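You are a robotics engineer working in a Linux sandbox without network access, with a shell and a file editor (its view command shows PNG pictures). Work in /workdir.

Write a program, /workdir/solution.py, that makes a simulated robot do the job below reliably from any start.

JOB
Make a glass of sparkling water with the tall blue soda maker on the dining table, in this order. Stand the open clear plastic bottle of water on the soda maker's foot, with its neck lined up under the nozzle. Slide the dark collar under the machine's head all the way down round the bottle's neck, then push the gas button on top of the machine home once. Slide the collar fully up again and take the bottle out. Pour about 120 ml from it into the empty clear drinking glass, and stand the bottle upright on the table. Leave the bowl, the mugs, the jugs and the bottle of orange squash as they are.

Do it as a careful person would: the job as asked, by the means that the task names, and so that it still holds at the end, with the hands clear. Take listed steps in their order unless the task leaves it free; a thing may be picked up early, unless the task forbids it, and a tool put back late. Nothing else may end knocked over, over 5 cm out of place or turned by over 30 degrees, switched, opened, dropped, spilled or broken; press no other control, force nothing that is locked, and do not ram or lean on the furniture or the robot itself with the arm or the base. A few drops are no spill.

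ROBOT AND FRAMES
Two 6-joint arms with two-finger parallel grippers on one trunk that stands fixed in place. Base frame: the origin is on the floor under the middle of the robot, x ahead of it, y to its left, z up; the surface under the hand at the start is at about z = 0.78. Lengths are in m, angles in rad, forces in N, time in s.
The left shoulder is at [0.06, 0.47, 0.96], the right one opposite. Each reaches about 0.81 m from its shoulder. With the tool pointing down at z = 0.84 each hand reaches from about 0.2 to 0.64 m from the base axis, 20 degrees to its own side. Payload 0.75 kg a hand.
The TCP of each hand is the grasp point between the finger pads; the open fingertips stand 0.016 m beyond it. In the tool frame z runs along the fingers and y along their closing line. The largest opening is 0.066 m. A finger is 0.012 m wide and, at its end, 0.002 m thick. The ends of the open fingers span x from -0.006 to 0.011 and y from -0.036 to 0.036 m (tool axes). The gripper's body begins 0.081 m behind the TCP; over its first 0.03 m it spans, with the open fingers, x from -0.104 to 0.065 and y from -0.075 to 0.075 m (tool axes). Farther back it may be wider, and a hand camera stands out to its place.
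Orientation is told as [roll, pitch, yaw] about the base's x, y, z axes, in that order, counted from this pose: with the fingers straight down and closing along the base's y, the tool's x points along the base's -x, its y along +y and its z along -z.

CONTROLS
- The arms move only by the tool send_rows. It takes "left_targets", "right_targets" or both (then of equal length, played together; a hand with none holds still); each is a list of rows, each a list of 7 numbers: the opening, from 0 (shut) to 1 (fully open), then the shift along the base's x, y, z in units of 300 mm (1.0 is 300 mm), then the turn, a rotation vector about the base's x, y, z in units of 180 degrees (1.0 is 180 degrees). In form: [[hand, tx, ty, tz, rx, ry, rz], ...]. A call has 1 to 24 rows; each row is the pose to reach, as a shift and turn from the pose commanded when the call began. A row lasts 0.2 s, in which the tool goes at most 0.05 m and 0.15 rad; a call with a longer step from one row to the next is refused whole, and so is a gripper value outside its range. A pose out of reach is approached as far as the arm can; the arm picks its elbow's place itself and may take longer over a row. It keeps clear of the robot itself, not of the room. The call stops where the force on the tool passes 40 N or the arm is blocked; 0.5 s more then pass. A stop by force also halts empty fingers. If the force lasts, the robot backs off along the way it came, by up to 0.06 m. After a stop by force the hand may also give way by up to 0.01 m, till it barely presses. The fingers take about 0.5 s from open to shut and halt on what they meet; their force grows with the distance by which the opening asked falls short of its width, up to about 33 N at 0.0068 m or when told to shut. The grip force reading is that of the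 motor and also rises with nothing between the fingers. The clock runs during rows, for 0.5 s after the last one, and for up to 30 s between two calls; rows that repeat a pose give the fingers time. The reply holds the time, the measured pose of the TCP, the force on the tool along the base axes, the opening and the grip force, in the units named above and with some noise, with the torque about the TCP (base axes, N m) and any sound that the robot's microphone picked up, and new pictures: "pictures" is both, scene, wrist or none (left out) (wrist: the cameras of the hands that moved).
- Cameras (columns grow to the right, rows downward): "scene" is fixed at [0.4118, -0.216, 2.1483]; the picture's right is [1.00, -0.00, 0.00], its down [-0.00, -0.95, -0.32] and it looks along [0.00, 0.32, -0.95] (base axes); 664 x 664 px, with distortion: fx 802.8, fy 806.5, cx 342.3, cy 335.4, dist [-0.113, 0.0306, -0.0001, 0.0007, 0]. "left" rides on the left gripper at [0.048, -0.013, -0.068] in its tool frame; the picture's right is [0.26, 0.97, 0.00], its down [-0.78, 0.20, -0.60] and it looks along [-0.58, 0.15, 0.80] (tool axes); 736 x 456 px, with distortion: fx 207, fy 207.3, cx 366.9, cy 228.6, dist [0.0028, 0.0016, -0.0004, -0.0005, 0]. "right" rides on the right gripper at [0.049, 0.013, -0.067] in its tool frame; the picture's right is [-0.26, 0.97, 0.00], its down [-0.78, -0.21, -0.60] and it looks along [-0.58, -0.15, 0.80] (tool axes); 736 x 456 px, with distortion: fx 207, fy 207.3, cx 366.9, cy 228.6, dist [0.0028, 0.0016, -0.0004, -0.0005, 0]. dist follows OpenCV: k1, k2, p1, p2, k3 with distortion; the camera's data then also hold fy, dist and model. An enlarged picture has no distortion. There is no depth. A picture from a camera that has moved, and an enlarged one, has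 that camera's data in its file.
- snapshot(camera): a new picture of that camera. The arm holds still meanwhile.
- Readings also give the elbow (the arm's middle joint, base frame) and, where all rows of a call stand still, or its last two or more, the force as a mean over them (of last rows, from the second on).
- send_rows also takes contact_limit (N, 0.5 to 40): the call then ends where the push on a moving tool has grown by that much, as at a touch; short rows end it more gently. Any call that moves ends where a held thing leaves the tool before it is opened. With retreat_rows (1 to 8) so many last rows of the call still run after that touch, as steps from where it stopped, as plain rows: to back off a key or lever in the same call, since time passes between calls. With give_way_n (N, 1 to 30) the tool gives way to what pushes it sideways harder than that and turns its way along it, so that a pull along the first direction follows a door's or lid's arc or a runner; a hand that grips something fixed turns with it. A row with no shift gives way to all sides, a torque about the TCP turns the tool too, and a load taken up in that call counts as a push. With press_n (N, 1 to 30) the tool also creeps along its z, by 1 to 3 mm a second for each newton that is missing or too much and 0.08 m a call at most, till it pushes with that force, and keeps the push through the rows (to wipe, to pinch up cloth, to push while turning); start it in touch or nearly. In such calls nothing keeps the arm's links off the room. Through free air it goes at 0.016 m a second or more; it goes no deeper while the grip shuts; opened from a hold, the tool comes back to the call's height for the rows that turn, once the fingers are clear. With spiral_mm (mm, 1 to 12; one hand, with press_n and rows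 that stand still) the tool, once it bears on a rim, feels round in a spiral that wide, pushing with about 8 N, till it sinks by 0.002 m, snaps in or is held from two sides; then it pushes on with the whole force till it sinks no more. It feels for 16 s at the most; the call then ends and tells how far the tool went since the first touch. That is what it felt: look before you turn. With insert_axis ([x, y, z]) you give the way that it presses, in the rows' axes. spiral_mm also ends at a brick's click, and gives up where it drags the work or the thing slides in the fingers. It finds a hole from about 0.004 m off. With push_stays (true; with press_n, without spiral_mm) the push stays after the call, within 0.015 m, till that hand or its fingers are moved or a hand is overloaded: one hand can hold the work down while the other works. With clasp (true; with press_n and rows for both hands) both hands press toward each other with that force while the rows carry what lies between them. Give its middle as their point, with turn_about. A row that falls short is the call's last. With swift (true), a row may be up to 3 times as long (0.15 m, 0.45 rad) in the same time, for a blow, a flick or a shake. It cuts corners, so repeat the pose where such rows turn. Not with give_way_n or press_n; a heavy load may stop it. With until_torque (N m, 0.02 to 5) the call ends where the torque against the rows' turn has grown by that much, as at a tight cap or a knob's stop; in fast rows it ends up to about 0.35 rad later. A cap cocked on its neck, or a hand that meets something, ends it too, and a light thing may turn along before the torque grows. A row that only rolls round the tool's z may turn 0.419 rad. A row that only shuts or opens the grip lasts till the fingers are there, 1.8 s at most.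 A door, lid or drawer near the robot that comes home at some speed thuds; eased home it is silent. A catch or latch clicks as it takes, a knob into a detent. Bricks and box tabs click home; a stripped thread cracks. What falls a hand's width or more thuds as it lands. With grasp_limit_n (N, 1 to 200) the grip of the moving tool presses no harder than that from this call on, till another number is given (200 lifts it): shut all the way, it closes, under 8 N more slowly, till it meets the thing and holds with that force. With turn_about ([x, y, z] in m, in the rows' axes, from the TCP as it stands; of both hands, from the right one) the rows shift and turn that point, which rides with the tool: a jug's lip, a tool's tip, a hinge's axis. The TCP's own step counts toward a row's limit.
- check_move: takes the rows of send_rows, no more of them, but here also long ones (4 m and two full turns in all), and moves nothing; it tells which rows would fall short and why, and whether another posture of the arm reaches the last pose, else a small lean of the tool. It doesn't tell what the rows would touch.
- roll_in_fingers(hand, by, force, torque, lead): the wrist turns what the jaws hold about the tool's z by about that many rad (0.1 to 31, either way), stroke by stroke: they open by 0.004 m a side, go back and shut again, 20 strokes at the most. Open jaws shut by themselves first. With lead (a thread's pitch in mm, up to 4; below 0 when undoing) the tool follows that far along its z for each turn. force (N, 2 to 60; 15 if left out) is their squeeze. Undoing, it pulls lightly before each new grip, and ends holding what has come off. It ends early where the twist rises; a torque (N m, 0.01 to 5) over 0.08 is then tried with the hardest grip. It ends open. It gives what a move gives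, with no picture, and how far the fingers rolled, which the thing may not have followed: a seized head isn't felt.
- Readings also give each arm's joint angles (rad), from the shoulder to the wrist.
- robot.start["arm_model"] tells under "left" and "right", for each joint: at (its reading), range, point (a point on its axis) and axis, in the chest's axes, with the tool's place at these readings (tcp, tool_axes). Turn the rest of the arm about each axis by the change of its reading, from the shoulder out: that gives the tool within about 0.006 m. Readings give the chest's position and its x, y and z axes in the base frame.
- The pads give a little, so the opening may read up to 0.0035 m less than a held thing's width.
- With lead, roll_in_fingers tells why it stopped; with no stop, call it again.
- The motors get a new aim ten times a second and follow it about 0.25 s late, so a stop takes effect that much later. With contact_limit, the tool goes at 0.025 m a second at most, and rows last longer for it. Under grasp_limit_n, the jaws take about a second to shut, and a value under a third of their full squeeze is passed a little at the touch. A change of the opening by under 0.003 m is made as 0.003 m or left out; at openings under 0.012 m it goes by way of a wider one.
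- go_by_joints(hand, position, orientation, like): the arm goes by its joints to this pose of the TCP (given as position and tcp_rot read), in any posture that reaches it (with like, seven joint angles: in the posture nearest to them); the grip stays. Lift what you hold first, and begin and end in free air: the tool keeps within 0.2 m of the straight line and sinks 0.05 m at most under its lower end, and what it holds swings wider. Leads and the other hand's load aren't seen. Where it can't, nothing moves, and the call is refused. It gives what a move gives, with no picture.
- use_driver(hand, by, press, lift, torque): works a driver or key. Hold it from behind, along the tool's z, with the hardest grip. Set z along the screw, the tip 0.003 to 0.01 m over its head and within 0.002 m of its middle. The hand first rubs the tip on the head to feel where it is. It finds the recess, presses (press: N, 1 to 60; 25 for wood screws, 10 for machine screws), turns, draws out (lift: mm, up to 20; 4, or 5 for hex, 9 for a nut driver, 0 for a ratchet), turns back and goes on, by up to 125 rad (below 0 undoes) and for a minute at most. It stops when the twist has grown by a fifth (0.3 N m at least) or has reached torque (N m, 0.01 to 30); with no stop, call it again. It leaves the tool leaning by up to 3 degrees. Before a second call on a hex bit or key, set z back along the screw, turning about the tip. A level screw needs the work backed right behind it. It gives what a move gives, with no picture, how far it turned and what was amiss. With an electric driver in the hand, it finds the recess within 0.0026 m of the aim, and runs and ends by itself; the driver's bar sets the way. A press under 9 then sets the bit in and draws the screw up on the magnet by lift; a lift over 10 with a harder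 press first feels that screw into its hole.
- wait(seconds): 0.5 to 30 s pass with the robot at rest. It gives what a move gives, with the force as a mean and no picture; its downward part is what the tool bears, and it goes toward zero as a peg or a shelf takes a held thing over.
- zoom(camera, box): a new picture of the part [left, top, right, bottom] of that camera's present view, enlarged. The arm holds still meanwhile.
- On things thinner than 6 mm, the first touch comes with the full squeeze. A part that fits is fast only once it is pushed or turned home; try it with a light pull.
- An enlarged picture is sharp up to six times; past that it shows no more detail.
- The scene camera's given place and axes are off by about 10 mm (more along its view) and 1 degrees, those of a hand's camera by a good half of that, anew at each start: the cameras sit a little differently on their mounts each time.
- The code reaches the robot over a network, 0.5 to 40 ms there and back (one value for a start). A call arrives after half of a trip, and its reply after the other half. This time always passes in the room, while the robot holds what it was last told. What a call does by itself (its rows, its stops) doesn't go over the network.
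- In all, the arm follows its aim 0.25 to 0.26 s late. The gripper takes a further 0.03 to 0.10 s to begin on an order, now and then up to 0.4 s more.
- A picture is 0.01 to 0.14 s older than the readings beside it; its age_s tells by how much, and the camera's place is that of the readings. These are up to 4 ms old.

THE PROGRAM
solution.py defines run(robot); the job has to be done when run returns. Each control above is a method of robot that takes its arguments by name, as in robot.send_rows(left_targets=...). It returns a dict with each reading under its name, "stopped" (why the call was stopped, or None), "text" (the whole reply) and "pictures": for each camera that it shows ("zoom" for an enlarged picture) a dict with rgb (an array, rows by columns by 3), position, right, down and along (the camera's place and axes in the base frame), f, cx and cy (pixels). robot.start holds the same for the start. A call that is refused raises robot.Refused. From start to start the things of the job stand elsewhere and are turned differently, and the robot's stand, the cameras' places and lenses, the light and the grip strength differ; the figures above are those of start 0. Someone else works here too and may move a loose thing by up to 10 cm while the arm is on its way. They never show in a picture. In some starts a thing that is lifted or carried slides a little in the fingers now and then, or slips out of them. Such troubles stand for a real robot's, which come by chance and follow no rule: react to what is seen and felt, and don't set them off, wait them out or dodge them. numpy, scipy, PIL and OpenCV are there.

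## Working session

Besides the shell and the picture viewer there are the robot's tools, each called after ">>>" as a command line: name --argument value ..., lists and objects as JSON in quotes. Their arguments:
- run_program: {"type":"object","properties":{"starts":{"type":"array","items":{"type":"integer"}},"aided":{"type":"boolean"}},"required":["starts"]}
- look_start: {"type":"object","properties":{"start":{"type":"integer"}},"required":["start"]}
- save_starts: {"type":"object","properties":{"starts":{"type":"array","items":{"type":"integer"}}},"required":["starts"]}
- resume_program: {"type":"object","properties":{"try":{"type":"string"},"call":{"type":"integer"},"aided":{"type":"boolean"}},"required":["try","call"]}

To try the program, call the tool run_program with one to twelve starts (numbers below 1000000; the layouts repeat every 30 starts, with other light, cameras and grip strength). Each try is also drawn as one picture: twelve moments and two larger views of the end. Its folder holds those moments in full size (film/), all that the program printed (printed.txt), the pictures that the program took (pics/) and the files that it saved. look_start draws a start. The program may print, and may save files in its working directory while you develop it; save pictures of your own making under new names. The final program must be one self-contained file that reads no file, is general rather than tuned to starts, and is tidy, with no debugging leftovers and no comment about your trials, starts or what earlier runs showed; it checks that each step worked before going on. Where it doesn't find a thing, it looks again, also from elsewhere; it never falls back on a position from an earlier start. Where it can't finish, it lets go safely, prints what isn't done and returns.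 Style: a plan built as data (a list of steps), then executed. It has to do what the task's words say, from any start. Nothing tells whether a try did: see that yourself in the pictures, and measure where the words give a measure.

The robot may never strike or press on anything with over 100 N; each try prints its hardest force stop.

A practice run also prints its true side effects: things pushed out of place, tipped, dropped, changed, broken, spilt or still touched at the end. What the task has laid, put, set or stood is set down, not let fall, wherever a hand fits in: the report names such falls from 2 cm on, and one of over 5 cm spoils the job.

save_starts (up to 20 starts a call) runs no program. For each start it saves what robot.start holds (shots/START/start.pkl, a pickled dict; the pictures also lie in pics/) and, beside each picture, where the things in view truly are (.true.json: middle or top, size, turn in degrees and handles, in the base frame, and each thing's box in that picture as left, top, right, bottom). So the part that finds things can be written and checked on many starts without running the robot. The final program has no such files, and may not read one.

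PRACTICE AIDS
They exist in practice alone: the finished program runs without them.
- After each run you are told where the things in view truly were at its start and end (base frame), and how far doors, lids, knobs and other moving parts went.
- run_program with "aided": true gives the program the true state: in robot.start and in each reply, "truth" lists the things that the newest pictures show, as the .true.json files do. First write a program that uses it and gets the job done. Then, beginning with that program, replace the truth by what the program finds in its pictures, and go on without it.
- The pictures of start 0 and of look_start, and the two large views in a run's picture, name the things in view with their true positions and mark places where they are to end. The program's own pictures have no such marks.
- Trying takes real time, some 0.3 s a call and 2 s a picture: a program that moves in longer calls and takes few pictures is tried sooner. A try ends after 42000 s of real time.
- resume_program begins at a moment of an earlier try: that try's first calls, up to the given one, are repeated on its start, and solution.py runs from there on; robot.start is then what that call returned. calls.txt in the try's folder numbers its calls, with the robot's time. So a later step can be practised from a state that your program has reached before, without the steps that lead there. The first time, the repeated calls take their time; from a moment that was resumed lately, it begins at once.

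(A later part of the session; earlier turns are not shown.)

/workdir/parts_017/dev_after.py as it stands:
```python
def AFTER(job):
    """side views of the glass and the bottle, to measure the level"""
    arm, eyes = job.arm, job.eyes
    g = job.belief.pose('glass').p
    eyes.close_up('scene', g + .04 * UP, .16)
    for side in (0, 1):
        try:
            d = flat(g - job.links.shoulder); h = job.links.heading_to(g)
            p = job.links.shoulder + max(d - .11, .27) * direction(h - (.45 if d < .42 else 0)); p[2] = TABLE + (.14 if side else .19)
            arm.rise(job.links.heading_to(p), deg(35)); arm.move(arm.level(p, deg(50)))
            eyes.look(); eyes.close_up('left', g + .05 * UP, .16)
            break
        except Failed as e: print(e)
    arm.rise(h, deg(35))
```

```bash
cd /workdir; cat parts/e_job.py
```

```text
# ---------------------------------------------------------------- the job

class Job:
    """The steps. Each checks its result, and can be begun again after recover()."""

    CARRY = 0.025         # the bottle's base over the table: just clear of the foot
    SEATED = 0.0045       # the most by which the neck may be off the nozzle
    AJAR = 0.55           # the fingers' opening for the collar's tab
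    SHOULDER_LAG = 0.052  # beyond this lag the shoulder's motor is near its limit

    def __init__(self, robot):
        self.links = Linkage(robot.start)
        self.belief = Belief(self.links)
        self.arm = Arm(robot, self.links, self.belief)
        self.eyes = Eyes(robot, self.arm, self.belief)
        self.pouring = Pouring(self)
        self.gassed = False

    # ---- places

    @property
    def machine(self):
        return self.belief.pose("machine")

    @property
    def seat(self):
        return self.machine.place(FOOT.high[2] * UP)

    @property
    def base(self):
        """The middle of the bottle's base."""
        return self.belief.pose("bottle", self.arm.reading).place(-NECK * UP)

    @property
    def dropped(self):
        """How far the collar is below its top."""
        return -self.belief.local("collar").p[2]

    def room(self, points):
        """The gap between a bottle at these points and the glass or the soda maker's foot."""
        to_glass = flat(points - self.belief.pose("glass").p) - GLASS[-1][0]
        return np.minimum(to_glass, gap_to(FOOT, self.machine.inverse().place(points))) - BOTTLE[0][0]

    def strip(self):
        """Points all over the strip of table in front of the soda maker."""
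        grid = np.meshgrid(np.arange(-0.24, -0.05, 0.01), np.arange(-0.4, 0.3, 0.01), [0.0])
        points = self.machine.place(np.stack(grid, -1).reshape(-1, 3))
        return points[flat(points - self.links.shoulder) > 0.31]

    def free_spot(self, near, gap):
        spots = self.strip()
        return spots[(flat(spots - near) + 10 * np.maximum(gap - self.room(spots), 0)).argmin()]

    def gate(self):
        """The point beside the foot from which the bottle goes in under the nozzle."""
        angles = deg(np.arange(-30, 61, 5))
        ways = np.array([np.linspace(self.seat, self.machine.place(-0.16 * direction(a)), 12) for a in angles])
        to_glass = flat(ways - self.belief.pose("glass").p).min(1)
        return ways[(np.minimum(to_glass, 0.11) - 0.01 * np.abs(angles - deg(30))).argmax(), -1]

    # ---- handling the bottle

    def upright_at(self, base):
        """The hand's pose that has the held bottle upright, with its base at a point."""
        held, neck = self.belief.local("bottle"), base + NECK * UP
        axes = self.arm.level(neck).R
        axes = turn(np.cross(axes @ held.R[:, 2], UP)) @ axes
        return Pose(neck - axes @ held.p, axes)

    def hovering_at(self, point):
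        """The same, with the base clear of the foot and the mouth clear of the nozzle."""
        height = np.interp(flat(point - self.seat), (0.03, 0.08), (FOOT.high[2] + 0.0065, self.CARRY))
        return self.upright_at(np.r_[point[:2], TABLE + height])

    def see_hold(self):
        """Sees how the bottle hangs in the fingers."""
        self.belief.loosen("bottle", [0.006, 0.0003, 0.002, 0, 0.015, 0.015])
        return self.eyes.look("bottle")

    def check_hold(self):
        if self.arm.reading.opening < 0.028:
            raise Failed("the bottle has slipped out")
        if not self.see_hold() or flat(self.belief.local("bottle").p[[0, 2]]) > 0.0065:
            raise Failed("the bottle has slid in the fingers")

    def reach_neck(self):
        """Brings the open fingers round the bottle's neck, looking on the way whether it is still there."""
        arm, eyes = self.arm, self.eyes

        def neck():
            return arm.level(self.base + NECK * UP)

        on_table = self.base[2] < TABLE + 0.005
        if on_table:
            eyes.find("bottle")
        arm.go(arm.short_of(neck(), 0.16))
        arm.set_grip(1)
        for distance in (0.16, 0.07):
            arm.settle(arm.short_of(neck(), distance), distance / 50)
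            before = self.base
            if on_table:
                eyes.locate("bottle")
            if flat(self.base - before) > 0.02 or not eyes.look("bottle"):
                eyes.find("bottle")
                raise Failed("the bottle has been moved")
        arm.glide(neck())
        eyes.confirm("bottle")
        arm.settle(neck(), 0.0015)

    def pick_up(self):
        arm, belief = self.arm, self.belief
        if arm.holding:
            return
        self.reach_neck()
        arm.set_grip(0)
        if not 0.031 < arm.reading.opening < 0.041:
            raise Failed("the fingers missed the bottle's neck")
        base, held = self.base, arm.pose.inverse() @ belief.pose("bottle")
        belief.put("bottle", Pose(held.p * (1, 0, 1), held.R), [0.002, 0.001, 0.002, 1e-3, 0.02, 0.02], "hand")
        belief.loosen("joints", 0.01)
        arm.move(self.hovering_at(base), 0.008, free=False)
        self.check_hold()

    def carry(self, goal):
        """Carries the bottle low over the table, round the glass and the foot."""
        if flat(self.base - self.seat) < 0.06:
            self.shift(self.gate())
        self.arm.settle(self.hovering_at(self.base), 0.003, tries=2)
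        start, turns = self.base, np.vstack([self.strip(), (self.base + goal) / 2])
        legs = np.concatenate([np.linspace(start, turns, 20), np.linspace(turns, goal, 20)])
        crowding = np.maximum(0.035 - self.room(legs), 0)
        via = turns[(flat(turns - start) + flat(goal - turns) + 10 * (crowding.max(0) + crowding.mean(0))).argmin()]
        straight = flat(via - start) + flat(goal - via) < flat(goal - start) + 0.002
        for point in (goal,) if straight else (via, goal):
            for stop in np.linspace(self.base, point, 2 + int(flat(point - self.base) / 0.12))[1:]:
                self.arm.move(self.hovering_at(stop), 0.015)
                self.check_hold()

    def shift(self, goal):
        """Moves the bottle between the foot and the nozzle, which leave it little play."""
        self.arm.settle(self.hovering_at(self.base), 0.002, tries=3)
        self.check_hold()
        for stop in np.linspace(self.base, goal, 2 + int(flat(goal - self.base) / 0.025))[1:]:
            self.arm.move(self.hovering_at(stop), 0.015)
            self.check_hold()
            self.arm.settle(self.hovering_at(stop), 0.003, tries=1)

    def set_down(self, spot, within):
        """Lowers the bottle till the hand sinks no more, lets go and backs off."""
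        arm = self.arm
        for _ in range(4):
            miss = spot + 0.006 * UP - self.base
            if flat(miss) < within and abs(miss[2]) < 0.003:
                break
            arm.settle(arm.pose.shifted(miss), within, tries=2)
            self.see_hold()
        arm.move(arm.pose.shifted((spot + 0.002 * UP - self.base)[2] * UP), 0.005, free=False)
        for _ in range(8):
            base = self.base
            if not arm.push(-0.004 * UP):
                break
        self.let_go(base, 0.004)

    def let_go(self, base, doubt):
        arm = self.arm
        self.belief.stand("bottle", self.eyes.resting("bottle", base), doubt)
        self.belief.loosen("joints", 0.01)
        arm.set_grip(1)
        arm.glide(arm.short_of(arm.pose, 0.06), 0.03)
        self.eyes.look("bottle")
        arm.move(arm.short_of(arm.pose, 0.1))

    # ---- handling the collar

    def tab(self, pitch=0.0):
        """The hand's pose with one finger over the collar's tab and one under it."""
        return self.arm.level(self.machine.place(TAB_GRIP - self.dropped * UP), pitch, deg(90))

    def reach_tab(self, pitch):
        arm, eyes = self.arm, self.eyes
        arm.go(arm.short_of(self.tab(pitch), 0.1))
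        arm.set_grip(self.AJAR)
        eyes.confirm("collar")
        arm.settle(arm.short_of(self.tab(pitch), 0.04), 0.0015)
        eyes.confirm("collar")
        arm.glide(self.tab(pitch), 0.015)
        arm.settle(self.tab(pitch), 0.0015)

    def drive_tab(self, drop):
        """Presses the gripped tab straight up or down till it stays put at the end of its travel."""
        arm, gripped, stalls = self.arm, self.arm.pose.p, 0
        way = np.sign(self.dropped - drop)
        for _ in range(45):
            went = way * (arm.pose.p - gripped)[2]
            left = abs(self.dropped - drop) - went
            if (stalls >= 2 and left < 0.01 and went > 0.0025) or left < -0.012 or arm.force > 35:
                break
            shift = way * (0.01 if left > 0.02 else 0.005) * UP + 0.3 * (gripped - arm.pose.p) * (1, 1, 0)
            loaded = (arm.reading.joints - arm.aim)[1] > self.SHOULDER_LAG
            stalls = 0 if arm.push(shift, BY_FOREARM if loaded else IN_PLANE) else stalls + 1

    # ---- steps

    def survey(self):
        self.belief.observe(self.eyes.latest["left"], "fingers", 0.5)
        self.eyes.find_machine()
        self.eyes.find("bottle")
        self.eyes.find("glass")
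        self.arm.rise(self.links.heading_to(self.seat))
        self.eyes.confirm("machine")

    def seat_bottle(self):
        self.pick_up()
        if flat(self.base - self.seat) > 0.08:
            self.eyes.locate("glass")
            self.carry(self.gate())
            self.eyes.confirm("machine")
        self.shift(self.seat)
        self.set_down(self.seat, 0.001)
        if flat(self.base - self.seat) > self.SEATED:
            raise Failed("the bottle's neck is not under the nozzle")

    def slide_collar(self, drop):
        """Slides the collar till it is that far below its top."""
        arm, belief = self.arm, self.belief
        if drop and self.dropped < 0.005:
            arm.go(arm.short_of(self.tab(), 0.1))
            if not self.eyes.look("bottle") or flat(self.base - self.seat) > 2 * self.SEATED:
                self.seat_bottle()
        # Lifting by the forearm pitches the hand up, so it begins pitched down.
        self.reach_tab(0.0 if drop else deg(12) * self.dropped / COLLAR_TRAVEL)
        arm.set_grip(0)
        if not 0.003 < arm.reading.opening < 0.014:
            raise Failed("the fingers missed the collar's tab")
        try:
            self.drive_tab(drop)
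        finally:
            depth = np.clip(TABLE + TAB_GRIP[2] - arm.pose.p[2], 0, COLLAR_TRAVEL)
            belief.put("collar", Pose(-depth * UP, np.eye(3)), [1e-4, 1e-4, 0.005, 1e-4, 1e-4, 1e-4], "machine")
            belief.loosen("machine", [0.002, 0.002, 0, 0, 0, 0.015])
        arm.set_grip(self.AJAR)
        arm.move(arm.short_of(self.tab(), 0.06), 0.015)
        self.eyes.confirm("collar")
        if abs(self.dropped - drop) > 0.004:
            raise Failed("the collar is not at its stop")
        arm.move(arm.short_of(self.tab(), 0.11))

    def push_button(self):
        """Pushes with the shut fingertips till the button clicks, and home from there."""
        if self.gassed:
            return
        arm = self.arm

        def over(height):
            hand = arm.level(self.machine.place(BUTTON + height * UP), deg(27))
            return hand.shifted(-hand.R @ FINGERTIP)

        arm.go(arm.short_of(arm.level(self.seat + 0.385 * UP), 0.19))
        arm.set_grip(0)
        arm.swing(arm.solve(arm.short_of(over(0.045), 0.14), arm.joints))
        self.eyes.confirm("machine")
        clicks = arm.clicks
        try:
            arm.move(over(0.035))
            self.eyes.look()
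            arm.settle(over(0.022), 0.003)
            for _ in range(25):
                if arm.clicks > clicks or arm.force > 35 or arm.pose.p[2] < over(-0.014).p[2]:
                    break
                arm.push(-0.004 * UP)
            if arm.clicks == clicks:
                raise Failed("the gas button did not click")
            arm.push(-0.009 * UP)
            arm.wait(1.5)
        finally:
            self.gassed = arm.clicks > clicks
            arm.move(over(0.045))
            arm.move(arm.short_of(over(0.045), 0.14))
            arm.rise()

    def take_out(self):
        self.pick_up()
        if self.room(self.base) < 0:
            self.eyes.locate("glass")
            self.shift(self.gate())

    def pour(self, volume):
        self.pouring.run(volume)

    def stand_bottle(self):
        if self.arm.holding or self.room(self.base) < 0 or not self.eyes.locate("bottle"):
            self.pick_up()
            spot = self.free_spot(self.machine.place((-0.15, -0.28, 0)), 0.05)
            self.carry(spot)
            self.set_down(spot, 0.005)
        self.arm.rise()
        self.eyes.find("bottle")

    def recover(self):
        """Puts down what is held, draws the hand back and looks whether the soda maker is still there."""
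        arm = self.arm
        if "glass" not in self.belief.home:
            return
        if arm.holding and arm.reading.opening < 0.028:
            self.let_go(self.base, 0.01)
        elif arm.holding:
            front = self.machine.place(np.linspace((0, 0, FOOT.high[2]), (-0.045, 0, FOOT.high[2]), 10))
            spots = np.vstack([front, self.free_spot(self.base, 0.015)])
            spot = spots[flat(spots - self.base).argmin()]
            if flat(spot - self.base) > 0.008:
                arm.glide(self.hovering_at(self.base))
                arm.glide(self.hovering_at(spot))
            self.set_down(spot, 0.01)
        else:
            arm.set_grip(1)
            arm.move(arm.short_of(arm.pose, 0.16))
        arm.rise()
        arm.rise(self.links.heading_to(self.seat))
        if not self.eyes.look():
            self.eyes.find_machine()
```

```bash
cd /workdir; cat parts/f_pour.py parts/z_plan.py parts/dev_log.py parts/dev_after.py; cat lg.sh
```

```text
# ---------------------------------------------------------------- pouring

class Pouring:
    """Pours in short draughts, and reads the water's level in the glass after each.

    The bottle is rolled about the fingers, with its mouth to the left.
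    """

    LOOK = deg(62)      # a tilt at which nothing flows and the hand's camera sees into the glass
    FLOW = 31 / deg(1)  # ml for each rad that the bottle is tipped farther

    def __init__(self, job):
        self.job, self.arm, self.eyes, self.belief = job, job.arm, job.eyes, job.belief
        self.heading = self.tilt = self.poured = 0.0
        self.depth = deg(75)  # the greatest roll of the hand so far, as it is read

    def pose(self, tilt):
        """The hand's pose for a tilt: the lip nears the glass as the bottle's body rises over it."""
        held, glass = self.belief.local("bottle"), self.belief.pose("glass").p
        ahead, left = direction(self.heading), direction(self.heading + np.pi / 2)
        axes, tip = attitude(self.heading), turn(-tilt * ahead)
        axes = tip @ turn(np.cross(axes @ held.R[:, 2], UP)) @ axes
        height = max(0.135, 0.228 * np.cos(tilt) + 0.023 * np.sin(tilt) + Job.CARRY)
        lip = glass - (0.004 + 0.105 * max(0, 1 - tilt / deg(65))) * left - 0.002 * ahead + height * UP
        return Pose(lip - tip @ (0.016 * left + (0.228 - NECK) * UP) - axes @ held.p, axes)

    def choose_heading(self):
        """Points the fingers as straight from the shoulder as the joints' limits allow."""
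        links = self.job.links
        for offset in deg(np.arange(0, 76, 12.5)):
            self.heading = links.heading_to(self.belief.pose("glass").p) + offset
            q = links.solve(self.arm.level(self.pose(0).p), self.arm.joints, IN_PLANE)[0]
            for tilt in deg(np.arange(0, 101, 20)):
                q, miss = links.solve(self.pose(tilt), q)
                if miss > 0.001 or np.abs(q[:, None] - links.limits).min() < 0.2:
                    break
            else:
                return
        raise Failed("the glass is out of reach")

    def tip_to(self, tilt, pace=0.015):
        path = [self.arm.joints]
        for part in np.linspace(self.tilt, tilt, 2 + int(abs(tilt - self.tilt) / 0.08))[1:]:
            path.append(self.arm.solve(self.pose(part), path[-1], FREELY))
        self.tilt = tilt
        self.arm.travel(path, pace)

    def roll(self):
        return np.arccos(-self.arm.reading.tool.R[2, 0])

    def draught(self, depth):
        """Tips the bottle to a roll, the last of the way by the wrist alone, and back again."""
        arm = self.arm
        self.tip_to(self.tilt + depth - deg(5) - self.roll())
        self.tip_to(self.tilt + depth - deg(3) - self.roll(), 0.008)
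        for part in (0.8, 1, 1):
            short = depth - self.roll()
            if short > deg(0.1):
                arm.nudge(np.r_[0, 0, 0, -part * short * arm.reading.tool.R[:, 2]], 0.002, FREELY)
        self.depth = max(depth, self.roll())
        arm.wait(2)
        self.tilt += deg(3)
        self.tip_to(self.LOOK, 0.02)
        arm.wait(1)

    def measure(self):
        self.job.check_hold()
        return 0.0

    def fill(self, volume):
        for depth in deg([78, 81, 84, 86, 87.5, 88.5, 89.5, 90.3]):
            self.measure()
            self.draught(depth)
        self.measure()

    def run(self, volume):
        job, arm = self.job, self.arm
        job.pick_up()
        if not self.eyes.locate("glass"):
            job.carry(job.free_spot(job.machine.place((-0.15, -0.28, 0)), 0.05))
            self.eyes.find("glass")
        self.choose_heading()
        job.carry((self.pose(0) @ self.belief.local("bottle")).p)
        arm.move(self.pose(0), 0.015, FREELY)
        try:
            for tilt in (deg(30), deg(48), self.LOOK):
                self.tip_to(tilt)
                job.check_hold()
            self.fill(volume)
        finally:
            self.tip_to(0.0, 0.02)
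            arm.move(job.hovering_at(job.base), 0.015, FREELY)


Step = namedtuple("Step", "what action arguments")

PLAN = [
    Step("find the soda maker, the bottle and the glass", Job.survey, ()),
    Step("stand the bottle under the nozzle", Job.seat_bottle, ()),
    Step("slide the collar down", Job.slide_collar, (COLLAR_TRAVEL,)),
    Step("push the gas button", Job.push_button, ()),
    Step("slide the collar up", Job.slide_collar, (0.0,)),
    Step("take the bottle out", Job.take_out, ()),
    Step("pour 120 ml into the glass", Job.pour, (120,)),
    Step("stand the bottle on the table", Job.stand_bottle, ()),
]
TRIES = 6


def attempt(robot, action, *arguments):
    """Runs an action; returns what went wrong, or None."""
    try:
        action(*arguments)
    except (Failed, robot.Refused) as trouble:
        return str(trouble)
    return None


def run(robot):
    job = Job(robot)
    for index, step in enumerate(PLAN):
        for _ in range(TRIES):
            trouble = attempt(robot, step.action, job, *step.arguments)
            if trouble is None:
                print(f"Done: {step.what}.")
                break
            print(f"Trying to {step.what}: {trouble}.")
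            attempt(robot, job.recover)
        else:
            print("Not done: " + "; ".join(rest.what for rest in PLAN[index:]) + ".")
            return


# ---- DEV
import pickle, copy, time, traceback, sys
LOG = []
TRUTH = {}
JOB = []
STD = ('left_', 'right_', 'chest', 'clock', 'left joints', 'right joints')
def mm(v): return np.round(np.asarray(v) * 1000, 1).tolist()
def dg(v): return np.round(np.degrees(v), 1).tolist()
def callers(): return '<'.join(f.name for f in traceback.extract_stack()[::-1] if f.name not in ('g', 'callers', 'play', 'send', 'nudge', '_logged_view', 'travel', 'attempt', 'run', 'wrapped', '<module>', '<listcomp>', '<genexpr>', '__init__', 'view') and 'solution' in f.filename)
def state(b): return dict(x=b.x.copy(), P=b.P.copy(), home={k: tuple(v) for k, v in b.home.items()}, parent=dict(b.parent))
def armstate(a): return dict(aim=a.aim.copy(), trim=a.trim.copy(), grip=a.grip, strained=a.strained)
class Spy:
    def __init__(s, robot):
        s._r = robot; s.start = robot.start; s.Refused = robot.Refused; s.n = 0; s.t = 0; s._truth(robot.start)
    def _truth(s, r):
        for t in r.get('truth', []) or []: TRUTH[t['name']] = dict(t, n=s.n)
    def __getattr__(s, k):
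        f = getattr(s._r, k)
        def g(**kw):
            r = f(**kw); s.n += 1; s._truth(r); s.t = r.get('clock', s.t)
            if k in ('send_rows', 'wait', 'go_by_joints'):
                extra = [l for l in r['text'].split('\n') if l.strip() and not l.startswith(STD + ('stops so far',))]
                LOG.append(dict(k=k, n=s.n, kw=kw, r={a: b for a, b in r.items() if a not in ('pictures', 'text')}, by=callers()))
                j = JOB[0]; a = j.arm
                if 'machine' in j.belief.home:
                    q = j.links.joints(r); tool = tool_reading(r); rd = Reading(tool, q, j.links.forward(q)[0].inverse() @ tool, 0); p = j.belief.pose('hand', rd)
                    print(f"{s.n} t{s.t:.0f} {callers()[:60]} {mm(j.machine.inverse().place(p.p))} F{np.round(r['left_ft_force']).astype(int).tolist()} pitch {dg(np.arcsin(-p.R[2,2]))} roll {dg(np.arccos(-tool.R[2,0]))} op {r['left_opening']}", *(['!!', r['stopped'], extra] if extra or r['stopped'] else []))
            return r
        return g
def versus(job):
    b = job.belief; m = b.pose('machine'); o = ''
    seat = TRUTH.get("soda maker's seat")
    if seat:
        org = np.array(seat['top']) - [0, 0, .015]
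        for n, tn, off in (('bottle', 'soda bottle', .114 - NECK), ('glass', 'juice glass', .0475)):
            if n in b.home and tn in TRUTH and TRUTH[tn]['n'] == job.arm.robot.n:
                p = m.inverse() @ b.pose(n, job.arm.reading); t = TRUTH[tn]
                o += f" {n} true {mm(t['centre'] - org)} tilt {t['tilt']} err {mm(p.place([0, 0, off]) - (t['centre'] - org))};"
        c = TRUTH.get('soda maker collar'); o += f" collar {c and c['now']}/{-b.local('collar').p[2]:.4f}"
    return o
_view_init = View.__init__
def _logged_view(self, picture, reading, on_hand):
    _view_init(self, picture, reading, on_hand)
    p = dict(picture); p['rgb'] = cv2.imencode('.png', np.ascontiguousarray(p['rgb']))[1]
    j = JOB[0]
    LOG.append(dict(k='view', n=j.arm.robot.n, tag=[], by=callers(), on_hand=on_hand, view=(p, (tuple(reading.tool), reading.joints, tuple(reading.rest), reading.opening)),
                    state=state(j.belief), arm=armstate(j.arm), truth=copy.deepcopy(TRUTH)))
    self.entry = LOG[-1]; self.shares = []
View.__init__ = _logged_view
_observe = Belief.observe
def _logged_observe(self, view, name, needed):
    share = _observe(self, view, name, needed); view.shares.append((name, round(float(share), 2)))
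    if name not in view.entry['tag']: view.entry['tag'].append(name)
    view.entry['after'] = state(self)
    return share
Belief.observe = _logged_observe
def _after(cls, name):
    f = getattr(cls, name)
    def wrapped(self, *a, **k):
        r = f(self, *a, **k); j = JOB[0]; e = [l for l in LOG if l['k'] == 'view'][-1]; e['after'] = state(j.belief)
        held = f" held {mm(j.belief.local('bottle').p)} {dg(j.belief.local('bottle').R[1:, 2])} lean {dg(j.belief.pose('bottle', j.arm.reading).R[:2, 2])}" if j.arm.holding else ''
        base = f" base {mm(j.machine.inverse().place(j.base))}" if 'bottle' in j.belief.home and a[:1] == ('bottle',) else ''
        print(f"   {e['n']} {name} {a[:1]} -> {round(float(r), 2)} {SHARES}{base}{held}{versus(j)}"); SHARES.clear()
        return r
    setattr(cls, name, wrapped)
SHARES = []
def _sharing(self, view, name, needed):
    s = _logged_observe(self, view, name, needed); SHARES.append(round(float(s), 2)); return s
Belief.observe = _sharing
_after(Eyes, 'look'); _after(Eyes, 'locate')
_job_init = Job.__init__
def _job(self, robot): JOB[:] = [self]; _job_init(self, robot)
Job.__init__ = _job
_run = run
def run(robot):
    robot = Spy(robot)
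    try:
        _run(robot)
        if 'AFTER' in globals(): AFTER(JOB[0])
    except Exception: print(traceback.format_exc())
    pickle.dump(dict(log=LOG, start={k: v for k, v in robot.start.items() if k != 'pictures'}), open('log.pkl', 'wb'))
    print('\n' * 1500)
def AFTER(job):
    """views of the glass from above and from the side, to measure the level"""
    arm, eyes = job.arm, job.eyes
    eyes.locate('glass'); g = job.belief.pose('glass').p
    eyes.close_up('scene', g + .04 * UP, .16)
    d = flat(g - job.links.shoulder); h = job.links.heading_to(g)
    try:
        p = job.links.shoulder + max(d - .11, .27) * direction(h - (.45 if d < .42 else 0)); p[2] = TABLE + .19
        arm.rise(job.links.heading_to(p), deg(35)); arm.move(arm.level(p, deg(50)))
        eyes.look(); eyes.close_up('left', g + .05 * UP, .16)
    except Failed as e: print(e)
    arm.rise(h, deg(35))
#!/bin/sh
grep -v '^$' /workdir/runs/$1/printed.txt | sed "s/; glass true[^;]*//; s/ bottle true/ B/; s/ op 0.0/ o/" | cut -c1-${2:-170}
```

```bash
cd /workdir; ls runs | tail; ./lg.sh 022_start7 190 | awk '/reach_tab<slide_collar/{c++} {print}' | sed -n '185,330p'
```

```text
017_start17
017_start7
018_start7
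019_start7
020_start7
021_start7
022_start2
022_start21
022_start6
022_start7
192 t202 push<drive_tab<slide_collar [-57.5, 0.4, 352.2] F[-15, 12, -16] pitch -15.0 roll 89.3 o119
193 t203 push<drive_tab<slide_collar [-57.2, 0.5, 355.3] F[-13, 12, -17] pitch -15.7 roll 89.2 o124
194 t204 push<drive_tab<slide_collar [-57.7, -0.0, 359.5] F[-14, 11, -17] pitch -16.6 roll 89.2 o132
195 t205 set_grip<slide_collar [-57.4, 0.1, 359.1] F[2, 0, -5] pitch -16.6 roll 89.4 o132
196 t207 set_grip<slide_collar [-59.1, -1.6, 359.9] F[0, -2, -4] pitch -16.8 roll 89.2 o362
197 t209 move<slide_collar [-114.5, 29.5, 340.6] F[11, -8, -3] pitch -0.1 roll 89.8 o362
   198 look ('collar',) -> 1.0 [0.61, 0.55] B [0.0, 1.0, 130.0] tilt 0 err [2.6, -1.5, -0.7]; collar 0.0/0.0061
Trying to slide the collar up: the collar is not at its stop.
199 t211 set_grip<recover [-101.7, 32.1, 328.8] F[8, -6, -6] pitch 1.9 roll 89.5 o659
200 t213 move<recover [-242.3, 106.0, 327.5] F[12, -7, 0] pitch 2.5 roll 89.5 o659
201 t215 swing<rise<recover [-236.6, 102.5, 340.4] F[-9, 3, -3] pitch 4.1 roll 1.7 o659
202 t216 swing<rise<recover [-231.5, 111.9, 341.3] F[-6, 4, -5] pitch 4.2 roll 1.8 o659
   203 look () -> 1.0 [0.84] B [0.0, 1.0, 130.0] tilt 0 err [2.2, -1.3, -0.6]; collar 0.0/0.0059
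204 t220 move<go<reach_tab<slide_collar [-150.0, 51.3, 331.8] F[-9, 8, 0] pitch 1.0 roll 88.4 o659
205 t221 move<go<reach_tab<slide_collar [-147.2, 50.1, 331.3] F[-9, 8, -1] pitch 1.1 roll 90.8 o659
206 t223 set_grip<reach_tab<slide_collar [-148.1, 48.3, 331.8] F[-10, 3, -1] pitch 0.9 roll 90.9 o359
   207 look ('collar',) -> 1.0 [0.71, 0.52] B [0.0, 1.0, 130.0] tilt 0 err [2.4, -1.4, -0.7]; collar 0.0/0.0045
208 t225 move<settle<reach_tab<slide_collar [-98.1, 19.3, 337.8] F[-11, 5, -3] pitch 0.6 roll 89.7 o359
   209 look ('collar',) -> 1.0 [0.76, 0.54] B [0.0, 1.0, 130.0] tilt 0 err [2.3, -1.4, -0.7]; collar 0.0/0.0037
210 t226 move<glide<reach_tab<slide_collar [-86.7, 14.6, 337.2] F[-10, 7, -3] pitch 0.8 roll 89.9 o359
211 t227 move<glide<reach_tab<slide_collar [-74.9, 8.1, 337.7] F[-10, 9, -3] pitch 0.7 roll 89.8 o359
212 t228 move<glide<reach_tab<slide_collar [-64.0, -0.1, 340.1] F[-16, 12, -3] pitch 0.4 roll 90.4 o362
213 t229 move<settle<reach_tab<slide_collar [-61.1, -0.9, 341.1] F[-17, 8, -2] pitch 0.5 roll 90.2 o362
214 t230 move<settle<reach_tab<slide_collar [-61.5, -1.2, 340.5] F[-2, 0, 8] pitch 0.3 roll 90.1 o367
215 t231 move<settle<reach_tab<slide_collar [-65.1, -1.4, 338.7] F[6, -7, 0] pitch 0.8 roll 90.2 o362
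216 t232 move<settle<reach_tab<slide_collar [-63.4, -1.5, 339.4] F[-19, 6, 0] pitch 0.6 roll 90.1 o362
217 t233 move<settle<reach_tab<slide_collar [-62.3, -1.6, 339.6] F[-17, 6, 1] pitch 0.5 roll 90.1 o365
218 t235 set_grip<slide_collar [-60.8, -1.5, 338.9] F[-11, 3, 3] pitch 0.5 roll 89.8 o065
219 t236 move<push<drive_tab<slide_collar [-60.9, -1.4, 339.1] F[-7, -1, -7] pitch 1.0 roll 89.7 o065
220 t237 push<drive_tab<slide_collar [-60.1, -1.5, 339.6] F[-8, -1, -10] pitch 1.4 roll 89.6 o065
221 t238 push<drive_tab<slide_collar [-59.8, -1.4, 340.3] F[-6, -2, -13] pitch 2.0 roll 89.5 o065
222 t238 push<drive_tab<slide_collar [-59.0, -1.2, 340.9] F[-3, -4, -14] pitch 2.5 roll 89.4 o065
223 t240 push<drive_tab<slide_collar [-58.6, -1.5, 341.2] F[-2, 0, -16] pitch 3.0 roll 89.4 o065
224 t240 push<drive_tab<slide_collar [-57.4, -1.4, 342.0] F[0, -1, -18] pitch 3.5 roll 89.3 o065
225 t242 set_grip<slide_collar [-57.3, -1.1, 341.8] F[-6, -2, -1] pitch 3.7 roll 89.2 o065
226 t244 set_grip<slide_collar [-57.0, -1.6, 332.6] F[0, 1, 0] pitch 5.2 roll 89.0 o354
227 t245 move<slide_collar [-110.7, 31.2, 337.6] F[10, -8, 2] pitch 0.9 roll 89.3 o365
   228 look ('collar',) -> 1.0 [0.73, 0.72] B [0.0, 1.0, 130.0] tilt 0 err [3.0, -1.5, -0.7]; collar 0.0007/0.0025
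229 t247 move<slide_collar [-157.4, 55.3, 338.6] F[11, -6, -1] pitch -0.1 roll 90.1 o365
Done: slide the collar up.
230 t252 move<go<reach_neck<pick_up<take_out [-139.1, 72.3, 233.1] F[1, -2, 3] pitch -0.2 roll 2.6 o365
231 t252 move<go<reach_neck<pick_up<take_out [-139.1, 72.0, 231.0] F[2, -2, 9] pitch 0.1 roll 2.3 o365
232 t254 set_grip<reach_neck<pick_up<take_out [-139.3, 72.1, 230.5] F[0, -2, 9] pitch -0.0 roll 2.3 o659
233 t255 move<settle<reach_neck<pick_up<take_out [-139.7, 69.9, 231.7] F[0, 3, -13] pitch 0.3 roll 2.0 o659
   234 look ('bottle',) -> 1.0 [0.89, 0.65] base [-2.8, 1.8, 15.3] B [0.0, 1.0, 130.0] tilt 0 err [-2.8, 1.0, -0.7]; collar 0.0007/0.0025
235 t257 move<settle<reach_neck<pick_up<take_out [-67.0, 32.5, 237.5] F[-10, 6, 2] pitch -0.4 roll 1.2 o659
236 t258 move<settle<reach_neck<pick_up<take_out [-64.8, 33.5, 231.2] F[-10, 4, 5] pitch 0.1 roll 0.9 o659
237 t259 move<settle<reach_neck<pick_up<take_out [-65.5, 33.0, 233.4] F[9, -6, -7] pitch 0.2 roll 1.1 o659
   238 look ('bottle',) -> 1.0 [0.69, 0.66] base [-1.5, 0.8, 15.4] B [0.0, 1.0, 130.0] tilt 0 err [-1.5, -0.0, -0.6]; collar 0.0007/0.0025
239 t261 move<glide<reach_neck<pick_up<take_out [-39.6, 20.5, 237.0] F[-11, 7, 1] pitch -1.2 roll 1.4 o659
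240 t262 move<glide<reach_neck<pick_up<take_out [-21.4, 11.8, 234.5] F[-11, 8, 2] pitch -0.2 roll 0.6 o659
241 t263 move<glide<reach_neck<pick_up<take_out [-2.1, 0.9, 232.6] F[-11, 8, 2] pitch -0.1 roll 0.5 o659
   242 look ('bottle',) -> 1.0 [0.92, 0.59] base [-0.5, 0.4, 15.4] B [0.0, 1.0, 130.0] tilt 0 err [-0.5, -0.4, -0.6]; collar 0.0007/0.0025
243 t264 move<settle<reach_neck<pick_up<take_out [0.3, 0.7, 232.3] F[13, -8, -8] pitch 0.3 roll 1.0 o659
244 t266 set_grip<pick_up<take_out [0.2, 1.9, 232.5] F[12, -7, -3] pitch 0.4 roll 1.2 o348
245 t267 move<pick_up<take_out [0.2, 1.0, 235.3] F[1, 2, -17] pitch 0.9 roll 1.6 o348
   246 look ('bottle',) -> 1.0 [0.96, 0.61] base [-0.6, -0.8, 16.6] held [-0.5, -0.3, -1.2] [0.2, -1.2] lean [-0.0, 0.4] B [-1.0, 1.0, 132.0] tilt 0 err [0.4, -0.8, -1.4]; collar 0.0007/0.00
   247 locate ('glass',) -> 0.0 [0.32, 0.14, 0.32] held [-0.5, -0.3, -1.2] [0.2, -1.2] lean [-0.0, 0.4] B [-1.0, 1.0, 133.0] tilt 0 err [0.4, -0.8, -2.4]; collar 0.0007/0.0025
248 t269 move<settle<shift<take_out [0.5, -1.0, 239.0] F[1, 0, -17] pitch 1.5 roll 2.0 o348
   249 look ('bottle',) -> 1.0 [0.94, 0.61] base [-0.7, -0.8, 21.1] held [-0.2, -0.3, -1.4] [0.3, -1.5] lean [-0.0, -0.0] B [-1.0, 1.0, 137.0] tilt 1 err [0.3, -1.8, -1.9]; collar 0.0007/0.0
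250 t270 move<shift<take_out [-18.5, -13.1, 239.3] F[15, -9, -10] pitch 1.6 roll 2.1 o348
   251 look ('bottle',) -> 1.0 [0.91, 0.65] base [-19.1, -10.7, 21.0] held [-0.6, -0.4, -1.6] [0.3, -1.8] lean [-0.1, -0.1] B [-21.0, -9.0, 137.0] tilt 1 err [1.6, -1.8, -2.0]; collar 0.0007
252 t272 move<shift<take_out [-38.5, -22.6, 241.0] F[15, -9, -12] pitch 1.9 roll 2.2 o348
   253 look ('bottle',) -> 1.0 [0.86, 0.66] base [-39.8, -21.8, 23.5] held [-0.2, -0.4, -1.3] [0.3, -2.0] lean [-0.1, -0.1] B [-42.0, -19.0, 138.0] tilt 1 err [2.1, -2.7, -0.5]; collar 0.000
254 t273 move<shift<take_out [-57.9, -35.7, 241.3] F[15, -9, -10] pitch 2.0 roll 2.3 o348
   255 look ('bottle',) -> 1.0 [0.95, 0.68] base [-59.7, -33.1, 23.6] held [-0.3, -0.5, -1.6] [0.2, -1.9] lean [0.1, -0.3] B [-61.0, -30.0, 138.0] tilt 1 err [1.5, -3.7, -0.4]; collar 0.0007
256 t275 move<shift<take_out [-78.0, -45.7, 241.7] F[14, -11, -11] pitch 1.8 roll 2.0 o348
   257 look ('bottle',) -> 1.0 [0.94, 0.69] base [-79.3, -44.2, 24.2] held [-0.4, -0.5, -1.6] [0.1, -1.7] lean [0.0, -0.1] B [-81.0, -40.0, 138.0] tilt 0 err [1.8, -4.2, 0.2]; collar 0.0007/
258 t276 move<shift<take_out [-97.7, -57.9, 243.4] F[13, -10, -12] pitch 2.0 roll 2.2 o348
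   259 look ('bottle',) -> 1.0 [0.92, 0.67] base [-97.9, -58.8, 25.6] held [0.2, -0.5, -1.9] [0.5, -2.6] lean [-0.2, 0.6] B [-102.0, -51.0, 139.0] tilt 0 err [3.7, -6.3, 0.6]; collar 0.0007/
260 t277 move<shift<take_out [-116.7, -67.5, 241.1] F[12, -10, -14] pitch 2.9 roll 3.0 o348
   261 look ('bottle',) -> 1.0 [0.86, 0.82] base [-120.5, -58.7, 24.3] held [-0.9, -0.2, -1.6] [-0.2, -1.0] lean [0.8, -2.1] B [-122.0, -57.0, 136.0] tilt 2 err [3.0, -5.6, 2.2]; collar 0.00
262 t279 move<settle<shift<take_out [-117.1, -68.7, 246.2] F[2, -1, 4] pitch 0.6 roll 1.2 o348
263 t280 move<shift<take_out [-137.2, -80.7, 242.1] F[13, -12, -12] pitch 0.9 roll 1.3 o348
   264 look ('bottle',) -> 1.0 [0.9, 0.83] base [-137.9, -79.2, 25.3] held [-1.1, -0.3, -1.0] [-0.1, -0.6] lean [0.2, -0.1] B [-141.0, -72.0, 137.0] tilt 1 err [3.6, -7.3, 2.3]; collar 0.000
Done: take the bottle out.
   265 locate ('glass',) -> 1.0 [0.87, 0.87, 0.87] held [-1.1, -0.3, -1.0] [-0.1, -0.6] lean [0.2, -0.1] B [-141.0, -72.0, 137.0] tilt 1 err [3.6, -7.3, 2.3]; collar 0.0007/0.0025
266 t283 move<carry<pour [-171.3, 30.4, 241.0] F[11, -9, -12] pitch 1.0 roll 1.7 o348
   267 look ('bottle',) -> 1.0 [0.81, 0.69] base [-176.9, 26.9, 21.5] held [-0.7, -0.4, -1.5] [0.1, -1.5] lean [0.2, 0.7] B [-176.0, 37.0, 131.0] tilt 1 err [-0.4, -8.5, 4.5]; collar 0.0007/
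268 t286 move<carry<pour [-204.3, 143.6, 241.3] F[13, -7, -16] pitch 1.5 roll 1.3 o348
   269 look ('bottle',) -> 1.0 [0.86, 0.8] base [-212.2, 144.3, 20.3] held [-0.9, -0.2, -1.3] [-0.2, -1.0] lean [0.9, -0.9] B [-203.0, 148.0, 127.0] tilt 1 err [-7.4, -5.5, 7.3]; collar 0.00
270 t290 move<pour [-205.2, 144.4, 239.4] F[-3, 11, 0] pitch 1.1 roll 1.7 o348
271 t293 tip_to<pour [-222.0, 181.5, 229.0] F[3, -8, -7] pitch 1.2 roll 27.8 o348
   272 look ('bottle',) -> 1.0 [0.96, 0.8] base [-185.4, 105.9, 32.0] held [-0.9, -0.3, -1.3] [-0.0, -1.3] lean [-10.5, 23.3] B [-191.0, 163.0, 136.0] tilt 26 err [-15.7, -10.8, -2.0]; colla
273 t296 tip_to<pour [-233.7, 212.3, 197.6] F[1, 1, 4] pitch 1.0 roll 48.4 o348
   274 look ('bottle',) -> 1.0 [0.0, 0.7] base [-173.5, 65.7, 49.7] held [-1.2, -0.4, -1.2] [-0.3, -1.2] lean [-15.8, 38.7] B [-190.0, 152.0, 132.0] tilt 46 err [-15.6, -9.6, -4.4]; collar 0
275 t298 tip_to<pour [-242.0, 233.7, 161.5] F[1, -4, 4] pitch 0.6 roll 63.5 o348
   276 look ('bottle',) -> 1.0 [0.0, 0.72] base [-168.2, 57.4, 59.7] held [-1.4, -0.8, -0.9] [-0.4, -0.9] lean [-19.2, 46.6] B [-191.0, 157.0, 122.0] tilt 61 err [-16.4, -7.2, -8.3]; collar 
   277 look ('bottle',) -> 1.0 [0.0, 0.74] base [-167.7, 57.6, 59.4] held [-1.3, -1.0, -1.1] [-0.5, -1.1] lean [-19.4, 46.5] B [-191.0, 157.0, 122.0] tilt 61 err [-16.2, -7.2, -8.4]; collar 
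278 t301 tip_to<draught<fill<pour [-246.0, 239.8, 147.3] F[2, -6, -3] pitch 0.1 roll 74.1 o348
279 t302 tip_to<draught<fill<pour [-244.6, 240.2, 145.0] F[-5, 3, 6] pitch 0.6 roll 74.2 o348
280 t304 draught<fill<pour [-245.0, 240.6, 142.5] F[-4, 2, -3] pitch 0.9 roll 76.8 o348
281 t306 draught<fill<pour [-244.8, 240.3, 142.5] F[-3, 5, -2] pitch 0.9 roll 78.2 o348
282 t308 wait<draught<fill<pour [-244.6, 239.8, 142.5] F[-1, 3, -3] pitch 0.9 roll 78.3 o348
283 t310 tip_to<draught<fill<pour [-244.2, 234.9, 157.4] F[0, 5, -21] pitch 0.8 roll 63.8 o348
284 t312 wait<draught<fill<pour [-244.0, 234.6, 157.7] F[0, 4, -22] pitch 0.8 roll 63.9 o348
   285 look ('bottle',) -> 1.0 [0.0, 0.72] base [-169.3, 58.3, 55.6] held [-1.0, -0.7, -1.5] [-0.8, -1.4] lean [-19.6, 46.5] B [-193.0, 157.0, 119.0] tilt 61 err [-16.2, -6.5, -9.4]; collar 
286 t314 tip_to<draught<fill<pour [-245.0, 240.0, 148.1] F[4, -5, -15] pitch 0.3 roll 76.4 o348
287 t315 tip_to<draught<fill<pour [-246.3, 242.1, 148.8] F[2, 0, -2] pitch -0.1 roll 78.1 o348
288 t317 draught<fill<pour [-247.0, 242.3, 147.3] F[2, 2, 0] pitch 0.1 roll 80.4 o348
289 t318 draught<fill<pour [-246.0, 241.4, 147.3] F[-1, -3, -3] pitch 0.0 roll 80.7 o348
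290 t319 draught<fill<pour [-245.9, 242.0, 147.1] F[0, -5, -12] pitch 0.1 roll 81.1 o348
291 t322 wait<draught<fill<pour [-246.4, 242.2, 146.9] F[2, -1, -10] pitch 0.1 roll 81.0 o348
292 t324 tip_to<draught<fill<pour [-242.4, 235.0, 160.7] F[-2, 6, -21] pitch 0.8 roll 64.5 o348
293 t325 wait<draught<fill<pour [-242.2, 234.7, 160.9] F[-1, 4, -22] pitch 0.7 roll 64.6 o348
   294 look ('bottle',) -> 1.0 [0.0, 0.71] base [-168.6, 56.8, 61.3] held [-1.2, -0.7, -1.2] [-0.7, -1.1] lean [-19.2, 47.0] B [-192.0, 157.0, 123.0] tilt 62 err [-15.8, -7.0, -9.0]; collar 
295 t327 tip_to<draught<fill<pour [-245.0, 240.3, 148.6] F[2, -1, -3] pitch 0.2 roll 79.0 o348
296 t328 tip_to<draught<fill<pour [-245.7, 240.9, 149.0] F[4, -3, 3] pitch 0.2 roll 80.8 o348
297 t331 draught<fill<pour [-247.3, 241.5, 148.4] F[2, 0, -4] pitch 0.0 roll 83.0 o348
298 t332 draught<fill<pour [-247.1, 240.9, 148.4] F[0, -2, 4] pitch -0.0 roll 84.5 o348
299 t335 wait<draught<fill<pour [-247.4, 241.4, 148.3] F[2, 1, 1] pitch -0.0 roll 84.5 o348
300 t337 tip_to<draught<fill<pour [-243.0, 233.8, 158.2] F[-1, 5, -21] pitch 0.4 roll 64.4 o348
301 t338 wait<draught<fill<pour [-243.1, 233.3, 159.4] F[-1, 5, -21] pitch 0.6 roll 64.3 o348
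   302 look ('bottle',) -> 1.0 [0.0, 0.71] base [-168.3, 56.1, 58.9] held [-0.9, -0.7, -1.3] [-0.7, -1.3] lean [-19.6, 46.7] B [-192.0, 156.0, 122.0] tilt 61 err [-16.1, -7.2, -10.0]; collar
303 t341 tip_to<draught<fill<pour [-245.6, 241.7, 151.1] F[4, -4, -23] pitch -0.3 roll 80.9 o348
304 t342 tip_to<draught<fill<pour [-245.6, 242.0, 149.9] F[3, -3, 4] pitch 0.2 roll 83.3 o348
305 t344 draught<fill<pour [-246.6, 242.5, 147.2] F[2, 0, -3] pitch 0.7 roll 84.9 o348
306 t345 draught<fill<pour [-246.7, 242.6, 146.7] F[2, 0, -3] pitch 0.9 roll 86.0 o348
307 t348 wait<draught<fill<pour [-246.8, 242.8, 146.8] F[2, 0, -2] pitch 0.9 roll 86.0 o348
308 t350 tip_to<draught<fill<pour [-244.2, 234.9, 159.6] F[0, 4, -22] pitch 0.5 roll 64.1 o348
309 t352 wait<draught<fill<pour [-243.9, 234.5, 160.2] F[-1, 4, -21] pitch 0.5 roll 64.3 o348
   310 look ('bottle',) -> 1.0 [0.0, 0.72] base [-169.4, 57.7, 59.4] held [-1.2, -0.8, -1.8] [-0.8, -1.3] lean [-19.6, 46.6] B [-193.0, 157.0, 122.0] tilt 61 err [-16.3, -6.9, -9.3]; collar 
311 t354 tip_to<draught<fill<pour [-244.8, 240.6, 148.4] F[5, -4, -17] pitch 0.5 roll 82.4 o348
312 t356 tip_to<draught<fill<pour [-245.6, 242.0, 150.4] F[3, -4, 6] pitch -0.1 roll 85.3 o348
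313 t357 draught<fill<pour [-246.1, 241.8, 150.1] F[0, -4, -5] pitch -0.2 roll 86.4 o348
314 t359 draught<fill<pour [-246.7, 242.4, 150.1] F[4, -2, -12] pitch -0.0 roll 87.1 o348
315 t360 draught<fill<pour [-247.3, 242.6, 149.9] F[2, -1, 3] pitch -0.0 roll 88.0 o348
316 t362 wait<draught<fill<pour [-247.3, 242.7, 150.2] F[3, 0, 5] pitch -0.2 roll 88.2 o348
317 t365 tip_to<draught<fill<pour [-242.9, 234.0, 159.8] F[0, 4, -22] pitch 0.7 roll 64.5 o348
318 t366 wait<draught<fill<pour [-242.9, 233.7, 160.2] F[0, 4, -21] pitch 0.8 roll 64.6 o348
   319 look ('bottle',) -> 1.0 [0.0, 0.72] base [-168.6, 56.0, 60.4] held [-1.0, -0.7, -1.7] [-0.7, -1.4] lean [-19.6, 46.8] B [-192.0, 156.0, 123.0] tilt 62 err [-16.4, -7.1, -9.8]; collar 
320 t369 tip_to<draught<fill<pour [-246.6, 243.1, 150.8] F[2, -6, -6] pitch -0.3 roll 83.8 o348
321 t370 tip_to<draught<fill<pour [-246.5, 243.0, 147.6] F[-6, 4, 3] pitch 0.5 roll 84.3 o348
322 t372 draught<fill<pour [-246.7, 242.9, 146.2] F[-6, 1, 6] pitch 0.7 roll 87.7 o348
323 t374 draught<fill<pour [-246.6, 242.7, 145.2] F[-1, 6, -4] pitch 1.0 roll 87.9 o348
324 t375 draught<fill<pour [-246.5, 242.8, 144.6] F[-2, 5, -2] pitch 1.2 roll 88.7 o348
325 t378 wait<draught<fill<pour [-246.2, 242.3, 144.9] F[-2, 5, -3] pitch 1.0 roll 88.8 o348
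326 t380 tip_to<draught<fill<pour [-243.0, 234.4, 160.0] F[-2, 5, -20] pitch 0.4 roll 64.4 o348
327 t381 wait<draught<fill<pour [-242.8, 234.1, 160.2] F[-4, 1, -22] pitch 0.4 roll 64.5 o348
   328 look ('bottle',) -> 1.0 [0.0, 0.76] base [-167.6, 57.2, 59.8] held [-1.1, -0.7, -1.5] [-0.9, -1.3] lean [-19.7, 46.7] B [-191.0, 157.0, 122.0] tilt 61 err [-16.8, -7.2, -9.1]; collar 
329 t384 tip_to<draught<fill<pour [-244.4, 241.3, 151.1] F[7, -4, -20] pitch -0.1 roll 84.3 o348
330 t385 tip_to<draught<fill<pour [-247.0, 242.6, 150.8] F[2, -6, 6] pitch -0.0 roll 87.4 o348
331 t387 draught<fill<pour [-247.4, 243.5, 150.6] F[0, -4, -4] pitch -0.0 roll 88.4 o348
332 t388 draught<fill<pour [-247.5, 243.6, 150.5] F[1, 0, -4] pitch -0.0 roll 89.5 o348
333 t391 wait<draught<fill<pour [-247.6, 243.7, 150.4] F[2, 1, -3] pitch 0.1 roll 89.5 o348
334 t393 tip_to<draught<fill<pour [-243.5, 237.2, 159.2] F[-2, 5, -22] pitch 0.8 roll 64.6 o348
```

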